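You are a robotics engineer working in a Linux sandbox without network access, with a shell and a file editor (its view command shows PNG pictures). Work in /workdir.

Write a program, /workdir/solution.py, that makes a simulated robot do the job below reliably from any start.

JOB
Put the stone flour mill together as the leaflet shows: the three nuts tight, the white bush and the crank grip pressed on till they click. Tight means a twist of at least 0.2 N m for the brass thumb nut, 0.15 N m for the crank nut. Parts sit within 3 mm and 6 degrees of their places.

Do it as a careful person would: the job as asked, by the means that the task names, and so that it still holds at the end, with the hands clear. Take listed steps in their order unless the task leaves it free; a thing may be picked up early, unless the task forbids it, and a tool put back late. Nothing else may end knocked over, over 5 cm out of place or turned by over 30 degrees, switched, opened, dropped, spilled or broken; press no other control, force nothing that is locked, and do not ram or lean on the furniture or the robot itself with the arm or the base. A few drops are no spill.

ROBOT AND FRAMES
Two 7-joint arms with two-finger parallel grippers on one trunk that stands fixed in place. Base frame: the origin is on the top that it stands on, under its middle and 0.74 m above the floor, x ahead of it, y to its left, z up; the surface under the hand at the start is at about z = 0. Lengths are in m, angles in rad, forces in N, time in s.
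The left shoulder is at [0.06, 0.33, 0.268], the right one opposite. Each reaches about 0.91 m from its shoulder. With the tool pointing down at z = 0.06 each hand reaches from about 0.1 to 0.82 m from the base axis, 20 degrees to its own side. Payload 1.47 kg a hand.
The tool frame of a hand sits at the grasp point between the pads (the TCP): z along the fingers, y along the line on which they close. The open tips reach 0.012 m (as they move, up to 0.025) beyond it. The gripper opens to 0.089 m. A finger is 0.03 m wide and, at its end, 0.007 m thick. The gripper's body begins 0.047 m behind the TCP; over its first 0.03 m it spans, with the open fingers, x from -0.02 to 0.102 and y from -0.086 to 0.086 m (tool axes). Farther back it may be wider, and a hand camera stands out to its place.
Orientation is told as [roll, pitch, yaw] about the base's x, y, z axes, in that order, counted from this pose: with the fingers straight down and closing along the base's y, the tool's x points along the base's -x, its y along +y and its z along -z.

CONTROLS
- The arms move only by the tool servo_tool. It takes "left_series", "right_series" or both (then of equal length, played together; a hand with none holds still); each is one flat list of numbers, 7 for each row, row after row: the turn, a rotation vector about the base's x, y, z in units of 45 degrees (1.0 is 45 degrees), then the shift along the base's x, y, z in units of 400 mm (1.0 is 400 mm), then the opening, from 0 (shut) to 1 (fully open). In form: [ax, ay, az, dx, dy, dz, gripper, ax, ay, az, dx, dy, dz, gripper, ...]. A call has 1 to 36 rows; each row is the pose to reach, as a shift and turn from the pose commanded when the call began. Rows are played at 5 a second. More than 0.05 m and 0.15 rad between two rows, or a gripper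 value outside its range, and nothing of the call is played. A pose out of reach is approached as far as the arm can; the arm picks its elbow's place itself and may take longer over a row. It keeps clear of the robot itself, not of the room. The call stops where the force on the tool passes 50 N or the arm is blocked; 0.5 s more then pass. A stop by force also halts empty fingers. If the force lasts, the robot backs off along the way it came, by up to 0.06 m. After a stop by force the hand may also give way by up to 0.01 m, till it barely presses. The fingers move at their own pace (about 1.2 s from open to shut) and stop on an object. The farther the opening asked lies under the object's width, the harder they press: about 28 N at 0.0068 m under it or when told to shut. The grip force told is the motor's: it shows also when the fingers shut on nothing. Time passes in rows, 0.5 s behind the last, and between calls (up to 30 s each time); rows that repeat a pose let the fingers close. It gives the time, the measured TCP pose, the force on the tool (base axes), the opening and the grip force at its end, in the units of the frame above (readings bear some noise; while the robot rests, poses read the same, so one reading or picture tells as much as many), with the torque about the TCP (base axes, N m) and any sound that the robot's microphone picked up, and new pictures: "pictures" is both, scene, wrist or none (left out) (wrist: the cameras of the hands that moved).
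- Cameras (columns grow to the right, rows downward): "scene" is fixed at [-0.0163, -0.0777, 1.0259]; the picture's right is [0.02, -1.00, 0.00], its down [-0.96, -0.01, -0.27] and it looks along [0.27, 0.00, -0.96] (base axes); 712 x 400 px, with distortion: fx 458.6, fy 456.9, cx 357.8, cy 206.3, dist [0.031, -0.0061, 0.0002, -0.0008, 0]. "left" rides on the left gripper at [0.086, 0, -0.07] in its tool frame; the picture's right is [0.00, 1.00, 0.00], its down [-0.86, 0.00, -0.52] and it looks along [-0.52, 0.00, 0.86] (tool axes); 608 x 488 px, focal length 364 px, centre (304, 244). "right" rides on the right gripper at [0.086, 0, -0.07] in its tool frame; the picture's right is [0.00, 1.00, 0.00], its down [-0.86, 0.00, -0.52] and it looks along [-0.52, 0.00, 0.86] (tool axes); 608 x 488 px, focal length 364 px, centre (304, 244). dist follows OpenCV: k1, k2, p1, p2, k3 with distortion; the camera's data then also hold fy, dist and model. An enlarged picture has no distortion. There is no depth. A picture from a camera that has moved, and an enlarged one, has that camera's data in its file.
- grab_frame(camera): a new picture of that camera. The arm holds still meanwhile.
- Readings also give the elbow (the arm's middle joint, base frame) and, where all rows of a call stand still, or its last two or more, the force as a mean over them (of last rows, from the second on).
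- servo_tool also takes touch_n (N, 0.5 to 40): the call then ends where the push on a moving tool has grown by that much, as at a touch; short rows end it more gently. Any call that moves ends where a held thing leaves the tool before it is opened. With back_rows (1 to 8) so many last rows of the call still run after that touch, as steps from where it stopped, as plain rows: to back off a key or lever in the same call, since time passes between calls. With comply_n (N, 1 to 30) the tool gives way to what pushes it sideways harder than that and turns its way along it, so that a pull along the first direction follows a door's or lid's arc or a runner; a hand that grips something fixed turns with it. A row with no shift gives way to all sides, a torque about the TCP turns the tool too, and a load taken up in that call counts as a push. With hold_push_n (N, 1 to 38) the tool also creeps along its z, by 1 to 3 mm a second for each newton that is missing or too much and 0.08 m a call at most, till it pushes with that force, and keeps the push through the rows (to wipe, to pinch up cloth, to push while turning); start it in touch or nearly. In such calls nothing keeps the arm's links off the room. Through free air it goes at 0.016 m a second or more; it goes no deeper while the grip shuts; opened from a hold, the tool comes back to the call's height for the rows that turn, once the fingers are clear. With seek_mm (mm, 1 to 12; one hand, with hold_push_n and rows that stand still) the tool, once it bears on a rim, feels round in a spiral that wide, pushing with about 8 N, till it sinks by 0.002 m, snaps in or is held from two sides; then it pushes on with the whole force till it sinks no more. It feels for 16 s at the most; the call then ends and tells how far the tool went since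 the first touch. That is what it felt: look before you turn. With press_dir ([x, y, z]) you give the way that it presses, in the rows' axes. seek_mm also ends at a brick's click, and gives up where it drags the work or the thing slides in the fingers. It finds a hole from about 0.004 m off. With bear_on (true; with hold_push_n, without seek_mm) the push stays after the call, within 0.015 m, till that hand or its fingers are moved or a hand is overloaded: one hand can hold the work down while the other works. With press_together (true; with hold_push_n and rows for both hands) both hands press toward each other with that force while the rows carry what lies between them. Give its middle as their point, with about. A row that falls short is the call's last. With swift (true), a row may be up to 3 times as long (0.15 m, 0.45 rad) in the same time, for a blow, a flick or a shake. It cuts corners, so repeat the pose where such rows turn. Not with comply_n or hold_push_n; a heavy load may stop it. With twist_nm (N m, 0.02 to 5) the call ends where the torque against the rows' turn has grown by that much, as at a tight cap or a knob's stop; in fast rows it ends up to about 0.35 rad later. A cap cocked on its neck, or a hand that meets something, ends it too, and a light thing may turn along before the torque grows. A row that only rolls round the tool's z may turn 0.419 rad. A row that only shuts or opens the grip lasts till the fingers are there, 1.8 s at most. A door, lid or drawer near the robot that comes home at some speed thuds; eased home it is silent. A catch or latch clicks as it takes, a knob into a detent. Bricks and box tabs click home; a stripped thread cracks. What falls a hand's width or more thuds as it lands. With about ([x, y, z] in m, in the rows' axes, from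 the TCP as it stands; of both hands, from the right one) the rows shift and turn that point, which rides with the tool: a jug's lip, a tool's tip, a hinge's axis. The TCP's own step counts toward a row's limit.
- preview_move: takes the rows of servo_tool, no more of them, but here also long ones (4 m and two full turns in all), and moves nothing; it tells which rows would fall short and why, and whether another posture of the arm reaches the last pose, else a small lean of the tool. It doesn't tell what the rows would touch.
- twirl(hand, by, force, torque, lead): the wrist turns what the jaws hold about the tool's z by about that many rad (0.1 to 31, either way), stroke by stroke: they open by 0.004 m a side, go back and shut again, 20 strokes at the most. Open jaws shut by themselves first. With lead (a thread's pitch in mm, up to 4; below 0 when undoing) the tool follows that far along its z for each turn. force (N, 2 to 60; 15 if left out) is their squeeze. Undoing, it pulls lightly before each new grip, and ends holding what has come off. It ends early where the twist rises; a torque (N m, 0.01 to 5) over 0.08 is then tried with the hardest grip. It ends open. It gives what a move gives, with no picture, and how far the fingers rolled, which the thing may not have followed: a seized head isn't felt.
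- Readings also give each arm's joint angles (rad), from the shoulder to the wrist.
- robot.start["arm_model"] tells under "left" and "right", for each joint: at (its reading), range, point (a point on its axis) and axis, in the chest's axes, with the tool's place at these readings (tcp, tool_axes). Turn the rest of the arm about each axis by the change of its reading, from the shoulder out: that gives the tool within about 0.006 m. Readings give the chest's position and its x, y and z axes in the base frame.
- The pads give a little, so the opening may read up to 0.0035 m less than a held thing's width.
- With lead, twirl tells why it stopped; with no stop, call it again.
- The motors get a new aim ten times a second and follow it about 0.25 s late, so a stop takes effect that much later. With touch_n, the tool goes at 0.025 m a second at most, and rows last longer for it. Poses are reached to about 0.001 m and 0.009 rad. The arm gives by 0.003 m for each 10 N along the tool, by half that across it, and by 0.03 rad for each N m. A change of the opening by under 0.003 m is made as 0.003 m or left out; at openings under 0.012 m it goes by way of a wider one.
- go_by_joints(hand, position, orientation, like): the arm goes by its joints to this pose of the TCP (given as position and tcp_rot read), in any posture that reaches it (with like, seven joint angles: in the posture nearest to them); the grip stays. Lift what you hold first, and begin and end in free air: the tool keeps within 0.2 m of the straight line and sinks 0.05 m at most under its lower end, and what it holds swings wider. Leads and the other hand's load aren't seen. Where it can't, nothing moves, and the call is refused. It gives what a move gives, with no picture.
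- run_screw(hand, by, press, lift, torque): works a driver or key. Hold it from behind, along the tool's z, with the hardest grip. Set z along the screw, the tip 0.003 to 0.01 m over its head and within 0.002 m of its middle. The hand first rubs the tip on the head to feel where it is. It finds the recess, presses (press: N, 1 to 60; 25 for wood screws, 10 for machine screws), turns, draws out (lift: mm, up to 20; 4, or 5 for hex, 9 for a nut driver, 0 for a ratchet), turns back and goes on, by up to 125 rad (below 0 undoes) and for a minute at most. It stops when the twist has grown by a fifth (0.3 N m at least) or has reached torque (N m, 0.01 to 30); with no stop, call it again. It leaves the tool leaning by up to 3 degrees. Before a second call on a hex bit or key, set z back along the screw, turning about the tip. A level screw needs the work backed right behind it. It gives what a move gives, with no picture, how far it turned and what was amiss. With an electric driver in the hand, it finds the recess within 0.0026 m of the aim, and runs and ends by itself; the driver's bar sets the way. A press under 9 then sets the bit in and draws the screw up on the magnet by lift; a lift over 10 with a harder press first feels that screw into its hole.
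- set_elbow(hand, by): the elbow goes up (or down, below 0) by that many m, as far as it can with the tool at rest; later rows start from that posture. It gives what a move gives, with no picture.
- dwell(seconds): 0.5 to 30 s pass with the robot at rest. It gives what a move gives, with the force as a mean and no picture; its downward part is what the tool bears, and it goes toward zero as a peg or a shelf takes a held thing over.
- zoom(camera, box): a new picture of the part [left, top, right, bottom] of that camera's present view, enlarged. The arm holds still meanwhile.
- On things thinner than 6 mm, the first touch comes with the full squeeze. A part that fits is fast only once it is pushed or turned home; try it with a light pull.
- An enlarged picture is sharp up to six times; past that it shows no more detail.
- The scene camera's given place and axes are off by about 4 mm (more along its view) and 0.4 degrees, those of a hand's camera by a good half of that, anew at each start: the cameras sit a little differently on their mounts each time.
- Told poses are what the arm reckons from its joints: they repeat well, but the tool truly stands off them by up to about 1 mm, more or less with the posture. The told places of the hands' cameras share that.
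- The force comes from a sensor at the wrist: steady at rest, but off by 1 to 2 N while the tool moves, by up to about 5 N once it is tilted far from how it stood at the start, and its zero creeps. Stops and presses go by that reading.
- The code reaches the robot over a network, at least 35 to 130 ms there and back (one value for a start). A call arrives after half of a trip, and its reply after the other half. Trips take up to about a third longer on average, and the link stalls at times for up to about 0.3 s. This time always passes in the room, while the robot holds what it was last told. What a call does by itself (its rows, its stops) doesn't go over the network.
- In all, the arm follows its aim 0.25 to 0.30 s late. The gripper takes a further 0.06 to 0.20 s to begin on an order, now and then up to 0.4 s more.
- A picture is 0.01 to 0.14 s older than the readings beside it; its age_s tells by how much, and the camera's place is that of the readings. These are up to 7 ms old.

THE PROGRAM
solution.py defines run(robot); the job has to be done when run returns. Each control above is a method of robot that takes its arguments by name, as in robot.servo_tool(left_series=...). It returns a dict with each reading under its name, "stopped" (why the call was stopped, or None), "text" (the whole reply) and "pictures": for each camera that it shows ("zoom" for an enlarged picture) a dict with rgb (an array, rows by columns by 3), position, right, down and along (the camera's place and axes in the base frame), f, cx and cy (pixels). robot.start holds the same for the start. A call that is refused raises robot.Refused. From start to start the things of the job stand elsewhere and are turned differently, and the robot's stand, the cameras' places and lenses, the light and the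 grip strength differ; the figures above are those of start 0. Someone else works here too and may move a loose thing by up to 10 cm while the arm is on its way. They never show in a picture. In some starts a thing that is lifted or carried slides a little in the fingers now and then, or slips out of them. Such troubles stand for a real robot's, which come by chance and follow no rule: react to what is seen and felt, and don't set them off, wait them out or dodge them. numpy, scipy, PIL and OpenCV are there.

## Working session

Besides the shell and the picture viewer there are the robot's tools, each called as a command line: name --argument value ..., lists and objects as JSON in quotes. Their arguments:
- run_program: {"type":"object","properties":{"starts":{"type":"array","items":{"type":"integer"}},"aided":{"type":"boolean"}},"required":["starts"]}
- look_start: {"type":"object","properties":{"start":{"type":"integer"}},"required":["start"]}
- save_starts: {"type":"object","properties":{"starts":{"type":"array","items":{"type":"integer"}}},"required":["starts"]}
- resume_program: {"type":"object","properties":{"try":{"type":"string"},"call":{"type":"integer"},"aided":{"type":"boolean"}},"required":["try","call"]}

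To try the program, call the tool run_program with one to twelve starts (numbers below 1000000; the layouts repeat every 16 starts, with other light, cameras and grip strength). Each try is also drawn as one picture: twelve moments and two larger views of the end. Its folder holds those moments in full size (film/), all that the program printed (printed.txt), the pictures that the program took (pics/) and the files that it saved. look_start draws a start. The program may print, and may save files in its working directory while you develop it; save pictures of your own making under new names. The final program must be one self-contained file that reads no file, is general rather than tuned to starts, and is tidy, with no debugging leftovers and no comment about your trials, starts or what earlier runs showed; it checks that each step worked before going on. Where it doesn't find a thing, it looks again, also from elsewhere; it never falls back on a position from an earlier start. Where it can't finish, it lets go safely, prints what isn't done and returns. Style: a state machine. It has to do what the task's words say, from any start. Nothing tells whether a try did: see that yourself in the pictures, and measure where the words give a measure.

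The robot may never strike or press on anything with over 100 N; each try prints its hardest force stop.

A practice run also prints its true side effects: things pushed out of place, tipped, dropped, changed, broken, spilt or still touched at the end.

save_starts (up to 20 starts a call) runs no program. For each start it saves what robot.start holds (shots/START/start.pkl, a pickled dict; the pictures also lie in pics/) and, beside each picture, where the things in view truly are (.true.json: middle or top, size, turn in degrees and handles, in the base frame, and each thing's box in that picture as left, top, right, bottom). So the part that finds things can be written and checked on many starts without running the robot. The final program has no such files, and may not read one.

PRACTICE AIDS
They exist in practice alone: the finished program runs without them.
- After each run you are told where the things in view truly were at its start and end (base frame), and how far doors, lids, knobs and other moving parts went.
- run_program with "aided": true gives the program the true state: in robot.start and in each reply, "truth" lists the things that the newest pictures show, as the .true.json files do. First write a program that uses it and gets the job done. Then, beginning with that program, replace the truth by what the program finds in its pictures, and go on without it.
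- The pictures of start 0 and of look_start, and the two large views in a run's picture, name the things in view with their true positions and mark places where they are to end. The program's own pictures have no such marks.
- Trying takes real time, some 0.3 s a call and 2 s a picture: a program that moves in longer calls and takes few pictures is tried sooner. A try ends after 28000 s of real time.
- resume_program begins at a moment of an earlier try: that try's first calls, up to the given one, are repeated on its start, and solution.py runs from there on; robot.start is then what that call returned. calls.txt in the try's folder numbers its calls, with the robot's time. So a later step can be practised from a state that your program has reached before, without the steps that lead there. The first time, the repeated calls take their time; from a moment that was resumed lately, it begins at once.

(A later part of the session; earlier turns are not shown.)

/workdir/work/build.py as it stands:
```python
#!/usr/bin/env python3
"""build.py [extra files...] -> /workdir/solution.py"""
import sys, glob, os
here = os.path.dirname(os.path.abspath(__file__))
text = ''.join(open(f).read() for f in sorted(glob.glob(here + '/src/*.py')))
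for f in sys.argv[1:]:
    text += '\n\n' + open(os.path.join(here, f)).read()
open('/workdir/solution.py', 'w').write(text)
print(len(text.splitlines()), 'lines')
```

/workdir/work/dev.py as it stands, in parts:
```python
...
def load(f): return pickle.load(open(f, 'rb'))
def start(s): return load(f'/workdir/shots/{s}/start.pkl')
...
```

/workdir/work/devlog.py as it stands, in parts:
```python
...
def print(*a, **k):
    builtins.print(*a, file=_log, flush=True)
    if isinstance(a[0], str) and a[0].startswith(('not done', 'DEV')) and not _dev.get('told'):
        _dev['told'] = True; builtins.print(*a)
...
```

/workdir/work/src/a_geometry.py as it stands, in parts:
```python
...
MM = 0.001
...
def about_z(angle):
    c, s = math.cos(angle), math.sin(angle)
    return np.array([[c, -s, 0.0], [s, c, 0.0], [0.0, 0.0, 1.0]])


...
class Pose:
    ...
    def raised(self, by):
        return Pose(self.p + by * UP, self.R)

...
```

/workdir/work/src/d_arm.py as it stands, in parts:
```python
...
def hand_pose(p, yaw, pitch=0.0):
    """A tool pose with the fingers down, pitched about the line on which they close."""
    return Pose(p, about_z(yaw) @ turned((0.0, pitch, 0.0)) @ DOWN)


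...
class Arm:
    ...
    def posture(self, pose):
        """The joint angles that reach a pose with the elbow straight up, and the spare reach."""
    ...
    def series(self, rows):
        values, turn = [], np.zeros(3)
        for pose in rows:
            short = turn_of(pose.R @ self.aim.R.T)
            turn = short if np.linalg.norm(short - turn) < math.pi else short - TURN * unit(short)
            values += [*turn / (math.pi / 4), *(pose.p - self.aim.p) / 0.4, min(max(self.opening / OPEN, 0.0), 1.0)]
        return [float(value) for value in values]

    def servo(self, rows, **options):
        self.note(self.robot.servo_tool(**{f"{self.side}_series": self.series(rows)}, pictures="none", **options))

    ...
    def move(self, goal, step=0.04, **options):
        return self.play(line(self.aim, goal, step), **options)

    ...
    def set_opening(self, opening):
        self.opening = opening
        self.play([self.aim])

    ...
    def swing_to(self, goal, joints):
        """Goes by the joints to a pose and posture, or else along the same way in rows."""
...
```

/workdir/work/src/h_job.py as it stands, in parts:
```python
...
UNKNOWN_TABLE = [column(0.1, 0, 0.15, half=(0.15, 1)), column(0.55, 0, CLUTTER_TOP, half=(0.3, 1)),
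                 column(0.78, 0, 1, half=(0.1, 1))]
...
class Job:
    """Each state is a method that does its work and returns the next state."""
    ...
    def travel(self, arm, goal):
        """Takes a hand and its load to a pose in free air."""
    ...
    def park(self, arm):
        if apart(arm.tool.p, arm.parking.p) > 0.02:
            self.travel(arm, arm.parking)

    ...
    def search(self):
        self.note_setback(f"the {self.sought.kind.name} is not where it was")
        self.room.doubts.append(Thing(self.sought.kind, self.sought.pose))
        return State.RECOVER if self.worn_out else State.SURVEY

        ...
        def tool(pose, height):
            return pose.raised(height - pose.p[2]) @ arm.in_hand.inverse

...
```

```bash
cd /workdir/work; cat exp10.py | head -60; cat explib.py | head -40; grep -rn "preview" --include=*.txt ../runs/*/printed.txt | head -5; grep -n "preview" *.py | head
```

```text
def lying(middle, yaw):
    R = about_z(yaw) @ turned((0, math.pi / 2, 0))
    return Pose(np.array(middle) - R @ (0, 0, 0.02), R)
def stand_grip(job, L, spot):
    grip = Thing(GRIP, lying((0.301, 0.268, 0.012), math.pi / 2)); job.room.things.append(grip)
    job.use(L)
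    job.travel(L, hand_pose((0.301, 0.268, 0.085), 2.6))
    view = L.close_view(grip.pose(GRIP.corners), 0.01)
    fits = [fit_model(GRIP.solids, lying((0.301, 0.268, 0.012), yaw), [view], Freedom((.004, .004, 0), (.004, .004, .0003, .03, .03, .1))) for yaw in (math.pi / 2, -math.pi / 2)]
    print('grip', [(f.share, f.pose.p, f.pose.R[:, 2]) for f in fits])
    grip.pose = max(fits, key=lambda f: f.share).pose
    u = grip.pose.R[:, 2]; yaw = math.atan2(u[1], u[0]); pitch = 0.9
    R = hand_pose((0, 0, 0), yaw, pitch).R
    at = grip.pose((0, 0, 0.024))
    corner = np.array([-0.015, 0, tip_length(0.024)])
    low = np.array([*(at - 0.003 * u)[:2], 0.0015])
    tool = Pose(low - R @ corner, R)
    L.set_opening(0.042)
    job.travel(L, tool.raised(0.05))
    print(L.joints, L.tool.p, L.reply['left_elbow'])
    print(L.play(line(L.aim, tool, 0.005), touch_n=8))
    snap(L.view(), 'grip open')
    L.set_opening(0)
    in_hand = L.tool.inverse @ grip.pose
    print('width', L.width, L.force)
    L.move(L.aim.raised(0.05), 0.015)
    snap(L.close_view((L.tool @ in_hand)(GRIP.corners), 0.01), 'grip held', GRIP.solids, L.tool @ in_hand)
    end = flat(*spot)
    end = end.spun(2.6 - (end @ in_hand.inverse).yaw)
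    job.travel(L, end.raised(0.04) @ in_hand.inverse, grip, in_hand)
    print(L.joints, L.tool.p, L.reply['left_elbow'])
    snap(L.close_view((L.tool @ in_hand)(GRIP.corners), 0.01), 'grip up', GRIP.solids, L.tool @ in_hand)
    job.lower(L, end.raised(0.006) @ in_hand.inverse, [(0.01, MM)], 5)
    print('stood', (L.tool @ in_hand).p, L.force)
    grip.pose = flat(*(L.tool @ in_hand).p[:2])
    L.set_opening(0.045)
    L.move(L.aim.raised(0.06), 0.015)
    snap(L.close_view(grip.pose(GRIP.corners), 0.01), 'grip stands', GRIP.solids, grip.pose)
    return grip
import math, pickle, time
import numpy as np, cv2
from scipy.spatial.transform import Rotation as Rot
np.set_printoptions(precision=4, suppress=True, linewidth=160)
R0 = np.diag([-1.0, 1.0, -1.0])
FULL = 0.0888
CAM_P = np.array([0.086, 0, -0.07])
CAM_R = np.array([[0, 1, 0], [-0.856, 0, -0.517], [-0.517, 0, 0.856]]).T
def rpy(r, p, y): return Rot.from_euler('xyz', [r, p, y]).as_matrix() @ R0
def down(y): return rpy(0, 0, y)
def tip_len(w): return 0.012 + math.sqrt(0.055**2 - (0.035465 - (FULL - w) / 2)**2) - 0.042
class Arm:
    def __init__(s, robot, side):
        s.robot, s.side = robot, side
        s.grip = 1.0
        s.read(robot.start)
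    def read(s, r):
        k = s.side
        if k + '_position' not in r: return
        s.p = np.array(r[k + '_position'], float); s.e = np.array(r[k + '_tcp_rot']); s.R = rpy(*s.e)
        s.f = np.array(r[k + '_wrist_force']); s.m = np.array(r[k + '_moment']); s.w = r[k + '_gripper_width']; s.gf = r[k + '_gripper_force']
        s.q = np.array(r[k + '_joint angles']); s.t = r.get('t'); s.last = r
    def rows(s, poses):
        out = []
        for p, R, g in poses:
            out += list(Rot.from_matrix(R @ s.R.T).as_rotvec() / (math.pi / 4)) + list((np.array(p) - s.p) / 0.4) + [g]
        return [float(v) for v in out]
    def play(s, poses, **kw):
        kw.setdefault('pictures', 'none')
        r = s.robot.servo_tool(**{s.side + '_series': s.rows(poses)}, **kw)
        s.read(r)
        return r
    def go(s, p=None, R=None, w=None, step=0.04, turn=0.13, hold=0, **kw):
        p = s.p if p is None else np.array(p, float); R = s.R if R is None else R
        if w is not None: s.grip = float(np.clip(w / FULL, 0, 1))
        while True:
            rv = Rot.from_matrix(R @ s.R.T).as_rotvec()
            n = max(1, math.ceil(max(np.linalg.norm(p - s.p) / step, np.linalg.norm(rv) / turn)))
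            poses = [(s.p + (p - s.p) * i / n, Rot.from_rotvec(rv * i / n).as_matrix() @ s.R, s.grip) for i in range(1, n + 1)]
            poses += [poses[-1]] * hold
devlog.py:45:            if odd and name not in ('zoom', 'preview_move', 'grab_frame'): print('    !! call', _dev['calls'], name, str(odd)[:330])
```

```bash
cd /workdir/runs; grep -n -i "other arm\|short" 032_start66/log.txt 032_start67/log.txt | head -20; cat ../work/sm.py; cat ../work/lg; cat ../work/ed.py
```

```text
032_start66/log.txt:76:    !! call 82 servo_tool {'right hand out of reach, approached as far as the arm can': 'row 19 (row 19: the arm would meet the other arm; short by 0.012 m and 0.035 rad)'}
032_start66/log.txt:77:    !! short right [ 8.93 -6.77 -0.  ] [0.15 0.13 0.18] angle 0.03 [ 1.08  0.06  0.27  2.12 -0.02  0.97 -0.44]
032_start66/log.txt:174:    !! call 170 servo_tool {'left hand out of reach, approached as far as the arm can': 'row 33 (row 33: the arm would meet the other arm; short by 0.018 m and 0.017 rad)'}
032_start66/log.txt:175:    !! short left [56.02 16.17  0.5 ] [ 0.13 -0.25  0.3 ] angle 0.04 [0.76 0.2  0.52 1.7  0.25 1.06 1.96]
032_start66/log.txt:182:    !! call 172 servo_tool {'left hand out of reach, approached as far as the arm can': 'row 1 (row 1: the arm would meet the other arm; short by 0.039 m and 0.0 rad)'}
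032_start66/log.txt:183:    !! short left [  0.3   0.  -78.4] [ 0.19 -0.23  0.38] angle 0.00 [0.76 0.2  0.52 1.7  0.25 1.07 1.96]
032_start66/log.txt:190:    !! call 174 servo_tool {'left hand out of reach, approached as far as the arm can': 'row 1 (row 1: the arm would meet the other arm; short by 0.039 m and 0.0 rad)'}
032_start66/log.txt:191:    !! short left [ -0.09   0.   -78.4 ] [ 0.19 -0.23  0.38] angle 0.00 [0.76 0.2  0.52 1.7  0.25 1.07 1.96]
032_start66/log.txt:198:    !! call 176 servo_tool {'left hand out of reach, approached as far as the arm can': 'row 1 (row 1: the arm would meet the other arm; short by 0.018 m and 0.0 rad)'}
032_start66/log.txt:199:    !! short left [  0.    0.  -18.4] [ 0.19 -0.23  0.32] angle 0.00 [0.76 0.2  0.52 1.7  0.25 1.07 1.96]
032_start66/log.txt:206:    !! call 178 servo_tool {'left hand out of reach, approached as far as the arm can': 'row 1 (row 1: the arm would meet the other arm; short by 0.018 m and 0.0 rad)'}
032_start66/log.txt:207:    !! short left [  0.    0.  -18.4] [ 0.19 -0.23  0.32] angle 0.00 [0.76 0.2  0.52 1.7  0.25 1.07 1.96]
032_start66/log.txt:214:    !! call 180 servo_tool {'left hand out of reach, approached as far as the arm can': 'row 1 (row 1: the arm would meet the other arm; short by 0.018 m and 0.0 rad)'}
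032_start66/log.txt:215:    !! short left [  0.    0.  -18.4] [ 0.19 -0.23  0.32] angle 0.00 [0.76 0.2  0.52 1.7  0.25 1.07 1.96]
032_start66/log.txt:222:    !! call 182 servo_tool {'left hand out of reach, approached as far as the arm can': 'row 1 (row 1: the arm would meet the other arm; short by 0.018 m and 0.0 rad)'}
032_start66/log.txt:223:    !! short left [  0.    0.  -18.4] [ 0.19 -0.23  0.32] angle 0.00 [0.76 0.2  0.52 1.7  0.25 1.07 1.96]
032_start66/log.txt:230:    !! call 184 servo_tool {'left hand out of reach, approached as far as the arm can': 'row 1 (row 1: the arm would meet the other arm; short by 0.018 m and 0.0 rad)'}
032_start66/log.txt:231:    !! short left [  0.    0.  -18.4] [ 0.19 -0.23  0.32] angle 0.00 [0.76 0.2  0.52 1.7  0.25 1.07 1.96]
032_start66/log.txt:238:    !! call 186 servo_tool {'left hand out of reach, approached as far as the arm can': 'row 1 (row 1: the arm would meet the other arm; short by 0.018 m and 0.0 rad)'}
032_start66/log.txt:239:    !! short left [  0.    0.  -18.4] [ 0.19 -0.23  0.32] angle 0.00 [0.76 0.2  0.52 1.7  0.25 1.07 1.96]
#!/usr/bin/env python3
"""sm.py RUN -> the setbacks of each start of a run"""
import sys, glob, re
for d in sorted(glob.glob('/workdir/runs/%s*' % sys.argv[1])):
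    print('==', d.split('/')[-1]); state = ''; fit = ''; last = None; n = 0; ok = []
    for l in open(d + '/log.txt'):
        l = l.rstrip()
        m = re.match(r'([A-Z_]+)  \[call (\d+) t (\d+) real (\d+)', l)
        if m: state = m; continue
        if l.startswith('    fit'): fit = l.split()[1]; continue
        if l.startswith(('    !!', 'REFUSED')):
            l = re.sub(r"'stops so far': '[^']*',? ?", '', l)
            if l.endswith('{}') or 'torque grew' in l or 'twirl' in l: continue
            if 'short' in l or 'REFUSED' in l or "'heard'" in l and ('snap' in l or 'click' in l): continue
            l = l.strip()[:150]
        elif l.startswith((' ', '[call')) or l.endswith((': in place', ': tight', ': shut', 'clicked home')): continue
        elif l.startswith('not done'):
            if n: continue
            n = 1
        if l != last: print('  c%s t%s f%s %s' % (state[2], state[3], fit, l[:170]))
        last = l
    print('  end', state[1], 't', state[3], 'real', state[4])
#!/bin/bash
awk -v a=$2 -v b=$3 '{ if (match($0,/\[call [0-9]+/)) c=substr($0,RSTART+6,RLENGTH-6)+0; if (c>=a && c<=b) print }' /workdir/runs/$1*/log.txt | grep -vE '^(\[call|LOCATE|CHECK|CHOOSE|    thing)' | sed 's/ turn \[[^]]* \([^ ]*\) *\]/ yaw \1/; s/  */ /g' | cut -c1-${4:-140}
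def sub(fn, old, new):
    s = open(fn).read()
    assert s.count(old) == 1, (fn, old, s.count(old))
    open(fn, 'w').write(s.replace(old, new))
def between(fn, a, b, new):
    s = open(fn).read()
    i = s.index(a); j = s.index(b, i) if b else len(s)
    open(fn, 'w').write(s[:i] + new + s[j:])
A, B, C, D, E, F, G, H = ('/workdir/work/src/%s.py' % n for n in 'a_geometry b_vision c_parts d_arm e_room f_find g_plan h_job'.split())
```

```bash
cd /workdir/work; cp -r src old/src7; cat > exp13.py <<'EOF'
import pickle, time
def run(robot):
    job = Job(robot); L, R = job.arms
    job.room.clutter = UNKNOWN_TABLE
    out = []
    job.travel(R, hand_pose((0.42, -0.1, 0.33), 0.0))
    for bearing, radius in ((1.07, 0.456), (1.57, 0.46), (0.7, 0.5)):
        pose = hand_pose(L.shoulder * (1, 1, 0) + about_z(bearing) @ (radius, 0, 0.36), bearing + math.pi)
        L.swing_to(pose, L.posture(pose)[0])
        print('park', bearing, L.tool.p, L.joints, L.reply['left_elbow'])
        t0 = time.time()
        for way, z, yaw in itertools.product((-1.1, -0.6, -0.1), (0.04, 0.12, 0.2, 0.28, 0.36), (0.0, 1.57, -1.57)):
            rows = [hand_pose(L.shoulder * (1, 1, 0) + about_z(way) @ (r, 0, z), yaw) for r in np.arange(0.36, 0.07, -0.01)]
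            try:
                reply = robot.preview_move(right_series=R.series(rows))
            except robot.Refused as e:
                print('refused', e); continue
            out.append((bearing, L.joints, way, z, yaw, reply['text']))
        print(time.time() - t0)
    pickle.dump(out, open('keepout.pkl', 'wb'))
    for o in out[:3]: print(o[-1][:900])
EOF
python3 build.py exp13.py
```

```text
2377 lines
```

run_program --starts '[0]'

```text
start 0: the program ran to its end; ended at 16 s after 140 calls; force stops 0; side effects: none; picture: runs/033_start0/film.png
truly, at the start (base frame, m): mill base middle [0.313, 0.021, 0.06], turned 7.0 degrees; flour drawer middle [0.187, -0.286, 0.017], turned -141.0 degrees; cork pad middle [0.133, 0.039, 0.004], turned 16.0 degrees; bed stone middle [0.173, 0.271, 0.008], turned -176.0 degrees; stone spring middle [0.182, 0.167, 0.008], turned 134.0 degrees; runner stone middle [0.103, 0.164, 0.01], turned -118.0 degrees; stone casing middle [0.588, 0.067, 0.026], turned -161.0 degrees; mill pillar middle [0.32, -0.136, 0.027], turned 153.0 degrees; mill pillar middle [0.317, -0.077, 0.027], turned 51.0 degrees; mill bridge middle [0.481, 0.043, 0.004], turned 79.0 degrees; grain hopper middle [0.375, -0.322, 0.028], turned -171.0 degrees; hopper lid middle [0.319, -0.222, 0.007], turned 124.0 degrees; drive shaft middle [0.377, 0.125, 0.062], turned -120.0 degrees; mill crank middle [0.413, -0.182, 0.013], turned -87.0 degrees; crank washer middle [0.453, 0.235, 0.003], turned -80.0 degrees; brass thumb nut middle [0.075, -0.087, 0.009], turned 62.0 degrees
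truly, at the end (base frame, m): mill base middle [0.313, 0.021, 0.06], turned 7.0 degrees; flour drawer middle [0.187, -0.286, 0.017], turned -141.0 degrees; cork pad middle [0.133, 0.039, 0.004], turned 16.0 degrees; bed stone middle [0.173, 0.271, 0.008], turned -176.0 degrees; stone spring middle [0.182, 0.167, 0.008], turned 134.0 degrees; runner stone middle [0.103, 0.164, 0.01], turned -118.0 degrees; stone casing middle [0.588, 0.067, 0.026], turned -161.0 degrees; mill pillar middle [0.32, -0.136, 0.027], turned 153.0 degrees; mill pillar middle [0.317, -0.077, 0.027], turned 51.0 degrees; mill bridge middle [0.481, 0.043, 0.004], turned 79.0 degrees; grain hopper middle [0.375, -0.322, 0.028], turned -171.0 degrees; hopper lid middle [0.319, -0.222, 0.007], turned 124.0 degrees; drive shaft middle [0.377, 0.125, 0.062], turned -120.0 degrees; mill crank middle [0.413, -0.182, 0.013], turned -87.0 degrees; crank washer middle [0.453, 0.235, 0.003], turned -80.0 degrees; brass thumb nut middle [0.075, -0.087, 0.009], turned 62.0 degrees
park 1.07 [0.2784 0.7302 0.3598] [-0.915 -0.07  -0.15   1.74  -0.009  1.473  0.007] [0.0729, 0.3599, 0.5641]
43.45450139045715
park 1.57 [0.0597 0.7903 0.3599] [-1.47  -0.056 -0.099  1.724 -0.002  1.475 -0.002] [0.058, 0.3659, 0.5632]
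44.767661571502686
park 0.7 [0.4433 0.652  0.3595] [-0.709  0.082  0.01   1.566 -0.002  1.492 -0.002] [0.119, 0.3791, 0.556]
46.14642357826233
right hand would fall short: row 21, 22, 23, 24, 25, 26, 27, 28, 29 (row 21: the arm would meet the other arm; short by 0.004 m and 0.0 rad; no clear posture reaches the last pose from here)
right hand would fall short: row 11, 12, 13, 14, 15, 16, 17, 18, 19, 20, 21, 22, 23, 24, 25, 26, 27, 28, 29 (row 11: joint 1 at its end (1 is at the shoulder); short by 0.012 m and 0.017 rad; no clear posture reaches the last pose from here)
right hand would fall short: row 21, 22, 23, 24, 25, 26, 27, 28, 29 (row 21: the arm would meet the other arm; short by 0.004 m and 0.0 rad; no clear posture reaches the last pose from here)
```

```bash
cd /workdir/work; cat > t26.py <<'EOF'
import pickle, re, numpy as np, collections
out = pickle.load(open('/workdir/runs/033_start0/keepout.pkl','rb'))
T = collections.defaultdict(list)
for b,q,way,z,yaw,text in out:
    m = re.search(r'\(row (\d+): ([^;]*)', text)
    s = '  --  ' if not m else '%.2f%s' % (0.36-0.01*(int(m[1])-1), {'the arm would meet the other arm':'O '}.get(m[2], m[2][:1]+m[2][6:7] if m[2].startswith('joint') else '? '))
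    if m and '?' in s: print(m[2])
    T[b,way,yaw].append(s)
print('z: .04 .12 .2 .28 .36')
for k,v in T.items(): print(k, ' '.join(v))
EOF
python3 t26.py | sort | uniq -c
```

```text
      1 (0.7, -0.1, -1.57) 0.16?  0.17O  0.36?  0.36?  0.36? 
      1 (0.7, -0.1, 0.0) 0.17O  0.17O  0.36?  0.36?  0.36? 
      1 (0.7, -0.1, 1.57) 0.36j7 0.36j7 0.36j7 0.36j7 0.36j7
      1 (0.7, -0.6, -1.57) 0.17O  0.18O  0.20O  0.20O  0.17O 
      1 (0.7, -0.6, 0.0) 0.16O  0.18O  0.22O  0.20O  0.17O 
      1 (0.7, -0.6, 1.57) 0.17O  0.17O  0.35j1 0.36j1 0.36j1
      1 (0.7, -1.1, -1.57) 0.16O  0.18O  0.23O  0.22O  0.17O 
      1 (0.7, -1.1, 0.0) 0.16O  0.17O  0.21O  0.20O  0.18O 
      1 (0.7, -1.1, 1.57) 0.26j1 0.25j1 0.22j1 0.20j1 0.21j1
      1 (1.07, -0.1, -1.57) 0.16O  0.18O  0.36?  0.36?  0.36? 
      1 (1.07, -0.1, 0.0) 0.18O  0.18O  0.36?  0.36?  0.36? 
      1 (1.07, -0.1, 1.57) 0.36j7 0.36j7 0.36j7 0.36j7 0.36j7
      1 (1.07, -0.6, -1.57) 0.17O  0.18O  0.19O  0.19O  0.18O 
      1 (1.07, -0.6, 0.0) 0.17O  0.17O  0.20O  0.21O  0.17O 
      1 (1.07, -0.6, 1.57) 0.17O  0.17O  0.35j1 0.36j1 0.36j1
      1 (1.07, -1.1, -1.57) 0.16O  0.18O  0.23O  0.22O  0.17O 
      1 (1.07, -1.1, 0.0) 0.16O  0.16O  0.20O  0.20O  0.18O 
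      1 (1.07, -1.1, 1.57) 0.26j1 0.25j1 0.22j1 0.20j1 0.21j1
      1 (1.57, -0.1, -1.57) 0.17O  0.19O  0.36?  0.36?  0.36? 
      1 (1.57, -0.1, 0.0) 0.17O  0.19O  0.36?  0.36?  0.36? 
      1 (1.57, -0.1, 1.57) 0.36j7 0.36j7 0.36j7 0.36j7 0.36j7
      1 (1.57, -0.6, -1.57) 0.14O  0.15O  0.18O  0.17O  0.16O 
      1 (1.57, -0.6, 0.0) 0.14O  0.15O  0.17O  0.17O  0.16O 
      1 (1.57, -0.6, 1.57) 0.14O  0.15O  0.35j1 0.36j1 0.36j1
      1 (1.57, -1.1, -1.57) 0.15?  0.14O  0.18O  0.20O  0.16O 
      1 (1.57, -1.1, 0.0) 0.14?  0.13O  0.16O  0.18O  0.16O 
      1 (1.57, -1.1, 1.57) 0.26j1 0.25j1 0.22j1 0.20j1 0.21j1
     18 the arm is stretched
      3 the arm would meet the robot's body
      1 z: .04 .12 .2 .28 .36
```

```bash
cd /workdir; ls shots | head -40 | tr '\n' ' '; python3 - <<'EOF'
import cv2, numpy as np, glob
ims=[]
for s in range(16):
    f=glob.glob('/workdir/shots/%d/pics/*scene.png'%s)
    im=cv2.imread(f[0]); ims.append(cv2.resize(im,(476,268)))
m=np.vstack([np.hstack(ims[i*4:i*4+4]) for i in range(4)])
cv2.imwrite('/workdir/work/m.png',m)
EOF
python3 - <<'EOF'
import pickle,numpy as np
s=pickle.load(open('/workdir/shots/0/start.pkl','rb'))
for side in ('left','right'): print(np.array(s['arm_model'][side]['point']).round(3).tolist(), s['arm_model'][side]['range'])
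EOF
```

```text
0 1 10 11 12 13 14 15 2 3 4 5 6 7 8 9 [[0.06, 0.33, 0.0], [0.06, 0.33, 0.0], [-0.021, 0.413, 0.269], [0.019, 0.386, 0.29], [0.305, 0.183, 0.299], [0.305, 0.183, 0.299], [0.367, 0.138, 0.202]] [[-3.05433, 3.05433], [-2.02458, 2.05949], [-3.05433, 3.05433], [-0.05236, 3.15905], [-3.05433, 3.05433], [-1.65806, 3.10669], [-3.05433, 3.05433]]
[[0.06, -0.33, 0.0], [0.06, -0.33, 0.0], [0.046, -0.43, 0.275], [0.09, -0.404, 0.287], [0.377, -0.202, 0.271], [0.377, -0.202, 0.271], [0.436, -0.154, 0.174]] [[-3.05433, 3.05433], [-2.02458, 2.05949], [-3.05433, 3.05433], [-0.05236, 3.15905], [-3.05433, 3.05433], [-1.65806, 3.10669], [-3.05433, 3.05433]]
```

View /workdir/work/m.png

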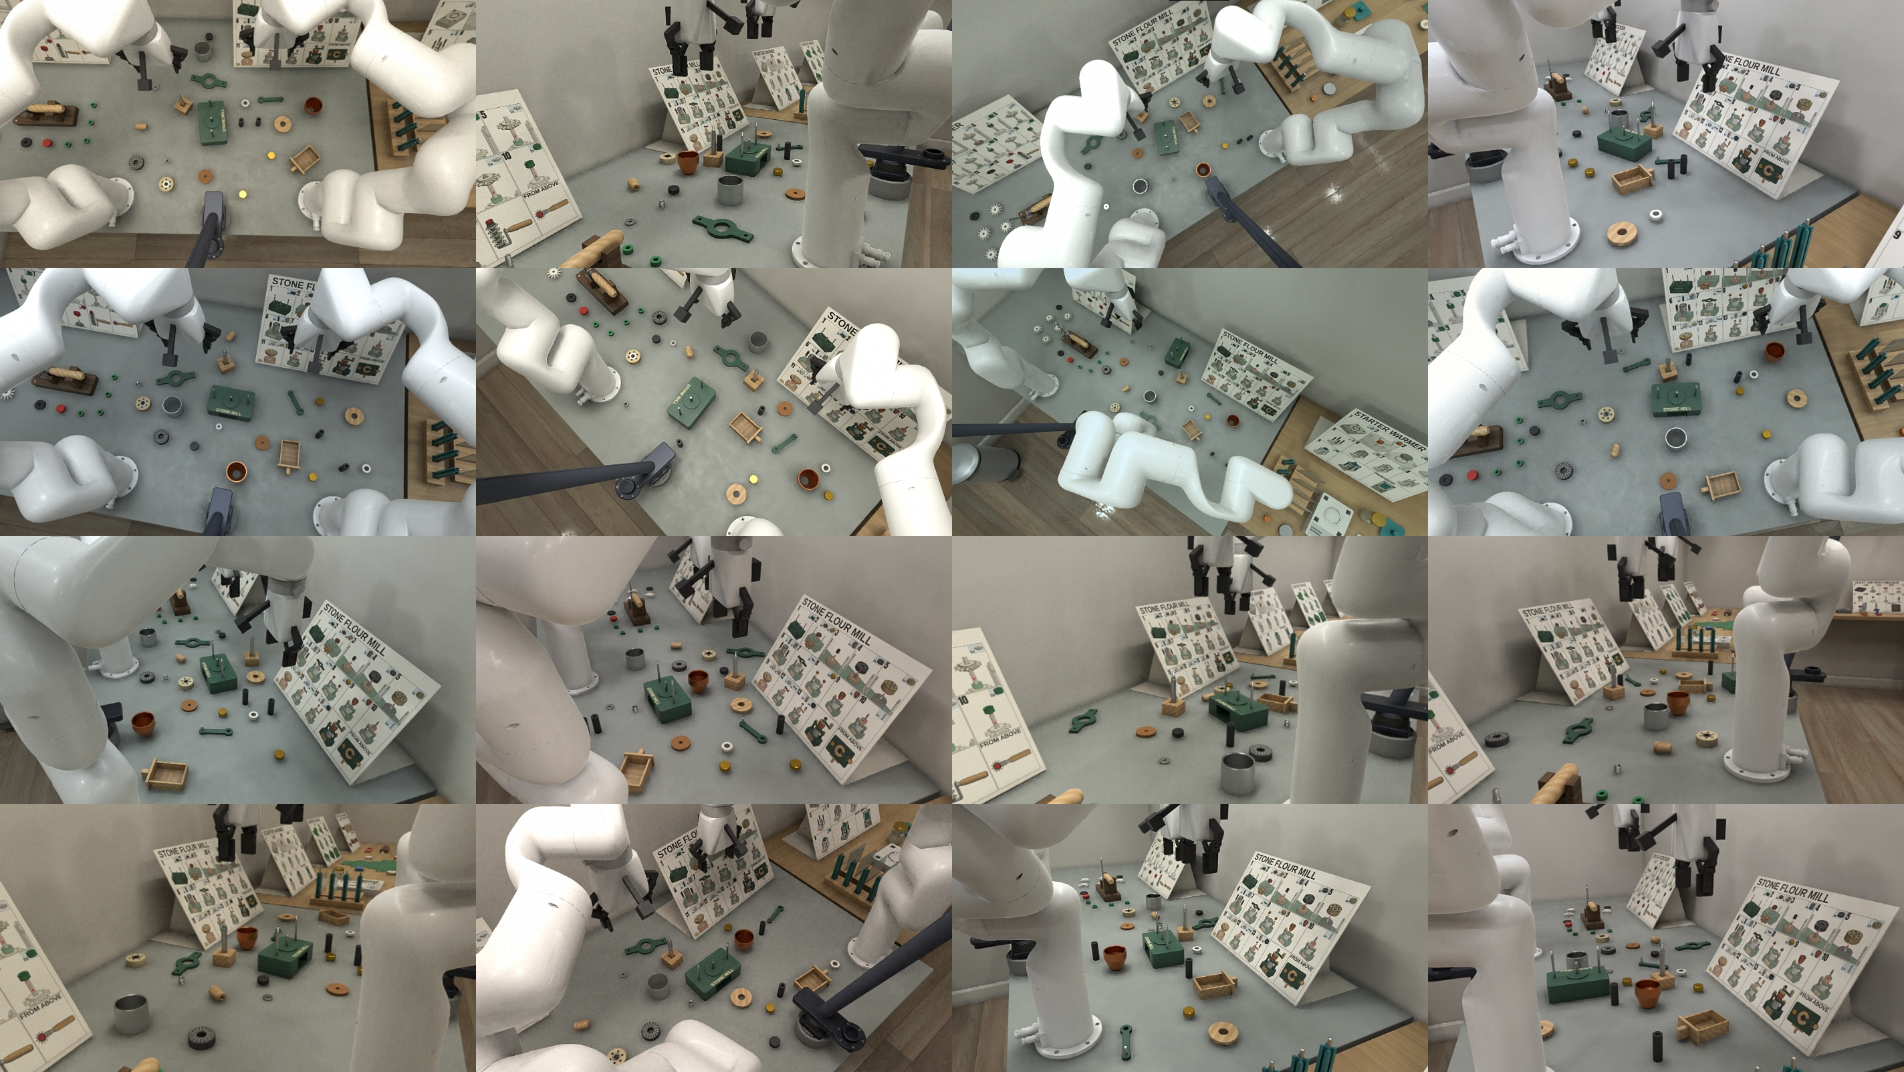

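```bash
cd /workdir/runs; for d in 032_start*; do echo == $d; grep -B1 "stuck" $d/log.txt | grep -v "^--" | paste - - | sed 's/  */ /g' | cut -c1-170; done; grep -h -A1 "^INSERT" 032_start68/log.txt | grep " at " | sed 's/  */ /g' | cut -c1-120
```

```text
== 032_start64
== 032_start65
INSERT [call 190 t 306 real 377]	spring: it stuck 20 mm over its seat
== 032_start66
INSERT [call 46 t 84 real 141]	cork pad: it stuck 28 mm over its seat
== 032_start67
== 032_start68
INSERT [call 109 t 184 real 241]	spring: it stuck 12 mm over its seat
INSERT [call 186 t 308 real 394]	pillar: it stuck 60 mm over its seat
INSERT [call 509 t 945 real 1357]	bush: it stuck 15 mm over its seat
== 032_start69
INSERT [call 47 t 90 real 142]	cork pad: it stuck 29 mm over its seat
INSERT [call 291 t 496 real 584]	pillar: it stuck 59 mm over its seat
INSERT [call 723 t 1320 real 2339]	crank grip: it stuck 12 mm over its seat
INSERT [call 729 t 1326 real 2353]	crank grip: it stuck 13 mm over its seat
== 032_start70
INSERT [call 95 t 180 real 233]	spring: it stuck 20 mm over its seat
INSERT [call 148 t 271 real 355]	pillar: it stuck 70 mm over its seat
INSERT [call 211 t 375 real 509]	bridge: it stuck 6 mm over its seat
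INSERT [call 528 t 955 real 1418]	washer: it stuck 10 mm over its seat
 !! short right [ 2.3 -1.7 7.75] [ 0.57 -0.11 0.21] angle 0.01 [ 0.38 0.28 0.02 1.73 0. 1.12 -0.84]	washer: it stuck 4 mm over its seat
== 032_start71
INSERT [call 185 t 324 real 396]	runner stone: it stuck 3 mm over its seat
INSERT [call 223 t 388 real 479]	pillar: it stuck 60 mm over its seat
 !! short left [ 1.53 -1.45 7.2 ] [ 0.35 -0.07 0.22] angle 0.01 [ 0.82 0.09 0.14 1.93 -0.02 1.11 -1.27]	crank nut: it stuck 3 mm over its seat
 !! short left [ 0.5 -1.7 5.8] [ 0.35 -0.08 0.22] angle 0.02 [ 0.79 0.1 0.17 1.93 -0.01 1.1 -1.28]	crank nut: it stuck 2 mm over its seat
INSERT [call 552 t 1018 real 1662]	crank nut: it stuck 9 mm over its seat
INSERT [call 560 t 1043 real 1794]	crank nut: it stuck 13 mm over its seat
INSERT [call 568 t 1067 real 1920]	crank nut: it stuck 12 mm over its seat
 at [-0.36 0.01 50.83] seat [ 0. 0. 51.] F [-2.8 -3.3 9. ]
 at [-0.27 0.08 59. ] seat [ 0. 0. 59.] F [-2.8 -3.7 8.5]
 at [-0.35 -0.21 75. ] seat [ 0. 0. 75.5] F [-2.8 2.4 7.3]
 at [54.22 0.2 47. ] seat [54. 0. 47.] F [-3.2 4. 9.3]
 at [-53.56 0.58 46.9 ] seat [-54. 0. 47.] F [-2.1 0. 8.6]
 at [ 0.79 0.62 47. ] seat [ 0. 0. 47.] F [-1.7 2.9 9.1]
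 at [ 0.08 0.39 99.9 ] seat [ 0. 0. 100.] F [-2.7 2.6 7.7]
 at [ 54.2 0.28 114.2 ] seat [ 54. 0. 107.5] F [-2.8 -3.2 9.1]
 at [-54.36 -0.03 113.5 ] seat [-54. 0. 107.5] F [-0.6 0.9 1.3]
 at [ 0.71 0.4 102.1 ] seat [ 0. 0. 102.3] F [-0.9 2.4 7.9]
 at [ 1.58 0.9 83.6 ] seat [ 0. 0. 83.4] F [-0.9 1.7 7.5]
 at [ 0.3 0.86 151.8 ] seat [ 0. 0. 152.3] F [-1.5 -1.2 5.3]
 at [ 0.11 0.72 159.29] seat [ 0. 0. 158.3] F [-0.7 1.4 5.6]
 at [ -0.75 0.48 175.96] seat [ 0. 0. 176.3] F [-1. 0.8 1.4]
 at [ -2.36 1.4 183.69] seat [ 0. 0. 184.2] F [-0.9 -0.6 6. ]
 at [ -3.01 0.77 194.67] seat [ 0. 0. 188.6] F [-0.9 -0.8 6.1]
 at [-71.71 8.78 185.91] seat [ 72. 0. 184.2] F [-0.5 1. 0.3]
```

```bash
cd /workdir/runs; grep -h "^    at" 032_start*/log.txt | sed 's/[][]/ /g' | awk '{d=$4-$8; printf "%s z %.1f dz %.1f F %.1f %.1f %.1f\n", $8,$4,d,$10,$11,$12}' | sort -n | awk '{printf "%s | ", $0; if (NR%3==0) print ""}' | cut -c1-150
```

```text
 z 9.2 dz 9.2 F 0.0 0.0 0.0 |  z 9.2 dz 9.2 F 0.0 0.0 0.0 |  z 9.2 dz 9.2 F 0.0 0.0 0.0 | 
 z 9.2 dz 9.2 F 0.0 0.0 0.0 |  z 9.2 dz 9.2 F 0.0 0.0 0.0 |  z 9.2 dz 9.2 F 0.0 0.0 0.0 | 
 z 9.2 dz 9.2 F 0.0 0.0 0.0 | 47. z 131.8 dz 84.8 F 0.2 -0.2 -0.4 | 47. z 131.9 dz 84.9 F -0.4 0.3 0.3 | 
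47. z 132.1 dz 85.1 F 0.3 0.3 -0.3 | 47. z 132.3 dz 85.3 F 0.1 0.1 0.0 | 47. z 46.8 dz -0.2 F -3.2 4.0 8.7 | 
47. z 46.8 dz -0.2 F 1.9 -4.3 7.4 | 47. z 46.9 dz -0.1 F -0.5 -0.1 0.5 | 47. z 46.9 dz -0.1 F -2.1 0.0 8.6 | 
47. z 46.9 dz -0.1 F -3.7 -1.7 8.6 | 47. z 47.0 dz 0.0 F -0.7 -3.1 6.7 | 47. z 47.0 dz 0.0 F -1.7 2.9 9.1 | 
47. z 47.0 dz 0.0 F -1.9 -4.7 8.7 | 47. z 47.0 dz 0.0 F -3.2 4.0 9.3 | 47. z 47.0 dz 0.0 F -3.3 -3.5 9.5 | 
47. z 47.0 dz 0.0 F 0.1 -3.1 7.9 | 47. z 47.1 dz 0.1 F -1.8 3.7 7.8 | 47. z 47.1 dz 0.1 F -2.9 -1.1 6.2 | 
47. z 47.2 dz 0.2 F 0.0 0.3 0.5 | 47. z 47.3 dz 0.3 F -2.6 -3.7 8.8 | 47. z 47.5 dz 0.5 F -2.7 -1.2 7.5 | 
47. z 48.0 dz 1.0 F -2.3 -1.6 9.9 | 51. z 130.9 dz 79.9 F -0.1 0.0 -0.3 | 51. z 131.8 dz 80.8 F 0.0 0.0 -0.4 | 
51. z 49.8 dz -1.2 F -2.7 -3.6 9.3 | 51. z 49.9 dz -1.1 F -0.3 -1.0 5.5 | 51. z 50.4 dz -0.6 F 0.6 -1.5 6.4 | 
51. z 50.8 dz -0.2 F -2.8 -3.3 9.0 | 51. z 50.8 dz -0.2 F -3.3 -3.1 9.8 | 51. z 50.9 dz -0.1 F -2.5 -3.3 9.5 | 
51. z 51.2 dz 0.2 F -4.1 -1.8 7.7 | 59. z 130.7 dz 71.7 F -0.1 0.0 0.1 | 59. z 131.4 dz 72.4 F 0.3 -0.1 -0.3 | 
59. z 132.1 dz 73.1 F -0.2 0.3 0.6 | 59. z 55.4 dz -3.6 F -3.8 -1.6 8.1 | 59. z 56.3 dz -2.7 F -2.7 4.0 9.4 | 
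59. z 56.8 dz -2.2 F -3.2 4.2 10.5 | 59. z 57.4 dz -1.6 F -1.6 -4.3 9.6 | 59. z 57.9 dz -1.1 F -1.4 -2.2 6.2 | 
59. z 57.9 dz -1.1 F -1.8 -1.8 5.2 | 59. z 58.0 dz -1.0 F -2.0 3.0 6.8 | 59. z 58.7 dz -0.3 F -2.5 -2.0 7.3 | 
59. z 58.9 dz -0.1 F -1.9 -3.2 7.1 | 59. z 58.9 dz -0.1 F -1.9 3.2 7.7 | 59. z 58.9 dz -0.1 F -2.3 -0.4 7.2 | 
59. z 58.9 dz -0.1 F -3.2 -3.5 9.0 | 59. z 59.0 dz 0.0 F -2.8 -3.7 8.5 | 59. z 59.1 dz 0.1 F -0.3 0.8 0.7 | 
75.5 z 132.3 dz 56.8 F 0.2 0.8 -0.7 | 75.5 z 75.0 dz -0.5 F -2.8 2.4 7.3 | 75.5 z 75.3 dz -0.2 F -2.4 -2.0 6.8 | 
75.5 z 75.5 dz 0.0 F -0.9 -1.0 5.7 | 75.5 z 75.5 dz 0.0 F -2.2 2.7 7.5 | 75.5 z 75.5 dz 0.0 F -3.8 -1.6 8.2 | 
75.5 z 75.6 dz 0.1 F -0.9 -3.4 6.6 | 75.5 z 75.6 dz 0.1 F -2.5 2.9 7.0 | 83.4 z 83.3 dz -0.1 F -1.3 -0.7 7.2 | 
83.4 z 83.3 dz -0.1 F 0.1 -2.1 6.4 | 83.4 z 83.5 dz 0.1 F -0.4 0.4 5.0 | 83.4 z 83.6 dz 0.2 F -0.9 1.7 7.5 | 
100. z 100.0 dz -0.0 F -3.3 -1.3 7.8 | 100. z 100.0 dz 0.0 F -2.0 -5.1 9.2 | 100. z 100.2 dz 0.2 F -1.5 3.7 6.3 | 
100. z 132.0 dz 32.0 F 0.5 0.3 -0.7 | 100. z 99.9 dz -0.1 F -2.7 2.6 7.7 | 102.3 z 101.8 dz -0.5 F -1.3 -2.8 5.8 | 
102.3 z 101.9 dz -0.4 F -0.3 0.9 5.0 | 102.3 z 102.1 dz -0.2 F -0.9 2.4 7.9 | 102.3 z 102.6 dz 0.3 F -1.3 0.4 5.9 | 
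107.5 z 113.5 dz 6.0 F -0.6 0.9 1.3 | 107.5 z 113.6 dz 6.1 F 0.8 0.6 0.5 | 107.5 z 113.9 dz 6.4 F -1.8 3.5 5.4 | 
107.5 z 113.9 dz 6.4 F -3.8 -1.3 7.9 | 107.5 z 114.1 dz 6.6 F -2.9 -1.2 6.6 | 107.5 z 114.1 dz 6.6 F 0.7 -0.9 1.2 | 
107.5 z 114.2 dz 6.7 F -2.8 -3.2 9.1 | 107.5 z 115.0 dz 7.5 F -2.1 -4.3 8.1 | 152.3 z 151.8 dz -0.5 F -1.4 1.5 6.6 | 
152.3 z 151.8 dz -0.5 F -1.5 -1.2 5.3 | 152.3 z 151.9 dz -0.4 F -1.8 -0.3 7.9 | 152.3 z 152.2 dz -0.1 F -1.9 -0.2 5.7 | 
158.3 z 159.2 dz 0.9 F -1.9 -0.3 7.6 | 158.3 z 159.3 dz 1.0 F -0.7 1.4 5.6 | 158.3 z 159.3 dz 1.0 F -1.4 -2.2 6.3 | 
158.3 z 159.3 dz 1.0 F -2.2 -0.1 7.0 | 158.3 z 210.3 dz 52.0 F -0.5 1.0 0.2 | 176.3 z 175.8 dz -0.5 F 0.4 1.0 0.9 | 
176.3 z 175.8 dz -0.6 F -0.6 -0.7 0.7 | 176.3 z 176.0 dz -0.3 F -1.0 0.8 1.4 | 176.3 z 176.8 dz 0.5 F -0.5 0.1 0.8 | 
184.2 z 183.6 dz -0.6 F -0.8 -0.3 5.3 | 184.2 z 183.7 dz -0.5 F -0.9 -0.6 6.0 | 184.2 z 185.3 dz 1.1 F -1.0 -0.7 8.3 | 
184.2 z 185.9 dz 1.7 F -0.5 1.0 0.3 | 184.2 z 198.2 dz 14.0 F -0.1 1.3 0.1 | 184.2 z 213.5 dz 29.3 F 0.1 -0.4 0.1 | 
184.2 z 213.6 dz 29.4 F 0.3 1.3 -0.2 | 184.2 z 216.6 dz 32.4 F 0.2 -0.7 0.3 | 188.6 z 186.4 dz -2.2 F -0.2 0.4 -0.2 | 
188.6 z 193.5 dz 4.9 F -0.7 2.3 13.2 | 188.6 z 194.7 dz 6.1 F -0.9 -0.8 6.1 | 188.6 z 194.8 dz 6.2 F -0.7 -0.3 7.5 | 
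188.6 z 202.5 dz 13.9 F 0.2 0.6 -0.3 | 188.6 z 206.2 dz 17.6 F 0.0 0.6 -0.3 | 188.6 z 210.3 dz 21.7 F 0.7 0.4 -1.7 | 
188.6 z 212.3 dz 23.7 F 0.5 0.4 -1.3 | 188.6 z 212.9 dz 24.3 F 0.3 0.8 -2.3 | 
```

```bash
cd /workdir/work; cat > exp14.py <<'EOF'
np.set_printoptions(precision=2, suppress=True, linewidth=200)
def run(robot):
    job = Job(robot); L, R = job.arms
    job.room.clutter = UNKNOWN_TABLE
    job.park(R)
    L.set_opening(0.02)
    top = hand_pose((0.30, 0.36, 0.3), 0.0)
    L.move(top); L.move(hand_pose((0.36, 0.33, 0.06), 0.0))
    def show(tag): print(tag, L.tool.p / MM, 'F', L.force, L.reply['stopped'])
    for step, touch in ((MM, 12), (4 * MM, 12), (MM, 5)):
        home = L.aim; show('home')
        L.move(hand_pose((0.36, 0.33, 0.035), 0.0), 0.01); show('near')
        L.move(L.aim.raised(-0.02), step, touch_n=touch); show('touch')
        L.servo([L.aim] * 2); show('still')
        L.servo([L.aim] * 2); show('still')
        L.servo([L.aim.raised(0.02)] * 2); show('up 20')
        L.aim = L.tool
        L.move(home)
    L.move(top)
    import re
    for bearing in (1.57,):
        pose = hand_pose(R.shoulder * (1, 1, 0) + about_z(-bearing) @ (0.42, 0, 0.34), -bearing + math.pi)
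        R.swing_to(pose, R.posture(pose)[0])
        L.move(hand_pose((0.42, 0.1, 0.33), 0.0))
        for way, yaw in itertools.product((1.1, 0.6, 0.25), (0.0, 1.57)):
            line_ = []
            for z in (0.04, 0.12, 0.2, 0.28, 0.36):
                rows = [hand_pose(R.shoulder * (1, 1, 0) + about_z(way) @ (r, 0, z), yaw) for r in np.arange(0.30, 0.07, -0.01)]
                m = re.search(r'\(row (\d+): ([^;]*)', robot.preview_move(left_series=L.series(rows))['text'])
                line_.append('%.2f%s' % (0.30 - 0.01 * (int(m[1]) - 1), 'O' if 'other' in m[2] else '?') if m else '--')
            print(way, yaw, *line_)
EOF
python3 build.py exp14.py
```

```text
2387 lines
```

run_program --starts '[0]'

```text
start 0: the program ran to its end; ended at 42 s after 56 calls; force stops 0; side effects: none; picture: runs/034_start0/film.png
truly, at the start (base frame, m): mill base middle [0.313, 0.021, 0.06], turned 7.0 degrees; flour drawer middle [0.187, -0.286, 0.017], turned -141.0 degrees; cork pad middle [0.133, 0.039, 0.004], turned 16.0 degrees; bed stone middle [0.173, 0.271, 0.008], turned -176.0 degrees; stone spring middle [0.182, 0.167, 0.008], turned 134.0 degrees; runner stone middle [0.103, 0.164, 0.01], turned -118.0 degrees; stone casing middle [0.588, 0.067, 0.026], turned -161.0 degrees; mill pillar middle [0.32, -0.136, 0.027], turned 153.0 degrees; mill pillar middle [0.317, -0.077, 0.027], turned 51.0 degrees; mill bridge middle [0.481, 0.043, 0.004], turned 79.0 degrees; grain hopper middle [0.375, -0.322, 0.028], turned -171.0 degrees; hopper lid middle [0.319, -0.222, 0.007], turned 124.0 degrees; drive shaft middle [0.377, 0.125, 0.062], turned -120.0 degrees; mill crank middle [0.413, -0.182, 0.013], turned -87.0 degrees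; crank washer middle [0.453, 0.235, 0.003], turned -80.0 degrees; brass thumb nut middle [0.075, -0.087, 0.009], turned 62.0 degrees
truly, at the end (base frame, m): mill base middle [0.313, 0.021, 0.06], turned 7.0 degrees; flour drawer middle [0.187, -0.286, 0.017], turned -141.0 degrees; cork pad middle [0.133, 0.039, 0.004], turned 16.0 degrees; bed stone middle [0.173, 0.271, 0.008], turned -176.0 degrees; stone spring middle [0.182, 0.167, 0.008], turned 134.0 degrees; runner stone middle [0.103, 0.164, 0.01], turned -118.0 degrees; stone casing middle [0.588, 0.067, 0.026], turned -161.0 degrees; mill pillar middle [0.32, -0.136, 0.027], turned 153.0 degrees; mill pillar middle [0.317, -0.077, 0.027], turned 51.0 degrees; mill bridge middle [0.481, 0.043, 0.004], turned 79.0 degrees; grain hopper middle [0.375, -0.322, 0.028], turned -171.0 degrees; hopper lid middle [0.319, -0.222, 0.007], turned 124.0 degrees; drive shaft middle [0.377, 0.125, 0.062], turned -120.0 degrees; mill crank middle [0.413, -0.182, 0.013], turned -87.0 degrees; crank washer middle [0.453, 0.235, 0.003], turned -80.0 degrees; brass thumb nut middle [0.075, -0.087, 0.009], turned 62.0 degrees
home [359.6 330.5  59.9] F [-0.2  0.1 -0.1] None
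near [359.5 330.   35.4] F [ 0.  -0.1  0.4] None
touch [360.2 330.   25.3] F [0.2 0.  0.9] stopped in row 14 (left hand): the force on the tool changed by as much as was asked; the commanded pose now lies on the row's line, as far along as the tool got
still [360.2 330.   25.3] F [ 0.1 -0.1  0.3] None
still [360.2 330.   25.3] F [0.1 0.1 0.2] None
up 20 [360.  329.8  45.5] F [-0.2 -0.2 -0.2] None
home [359.5 330.4  60.4] F [ 0.  -0.3  0. ] None
near [359.9 329.8  34.8] F [-0.1 -0.2  0.2] None
touch [360.1 330.4  25.3] F [-0.7 -0.4  1.6] stopped in row 5 (left hand): the force on the tool changed by as much as was asked; the commanded pose now lies on the row's line, as far along as the tool got
still [360.1 330.5  25.3] F [-0.4 -0.2  0.7] None
still [360.1 330.5  25.3] F [-0.3 -0.2  0.6] None
up 20 [360.4 330.   45.3] F [ 0.  -0.3  0.1] None
home [359.3 330.6  59.9] F [-0.2 -0.5  0.1] None
near [359.2 330.5  34.7] F [-0.2 -0.3 -0.1] None
touch [359.5 330.3  25.3] F [-0.6  0.1  1.2] stopped in row 13 (left hand): the force on the tool changed by as much as was asked; the commanded pose now lies on the row's line, as far along as the tool got
still [359.6 330.2  25.3] F [-0.4  0.   0.3] None
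still [359.6 330.2  25.3] F [-0.3 -0.2  0.4] None
up 20 [359.7 330.1  45.3] F [-0.4 -0.1 -0.1] None
1.1 0.0 0.12? 0.14O 0.15O 0.16O 0.16O
1.1 1.57 0.15? 0.14O 0.18O 0.22O 0.17O
0.6 0.0 0.15O 0.16O 0.17O 0.19O 0.16O
0.6 1.57 0.15O 0.16O 0.18O 0.18O 0.16O
0.25 0.0 0.17O 0.17O 0.23O 0.23O 0.30?
0.25 1.57 0.17O 0.18O 0.18O 0.19O 0.30?
```

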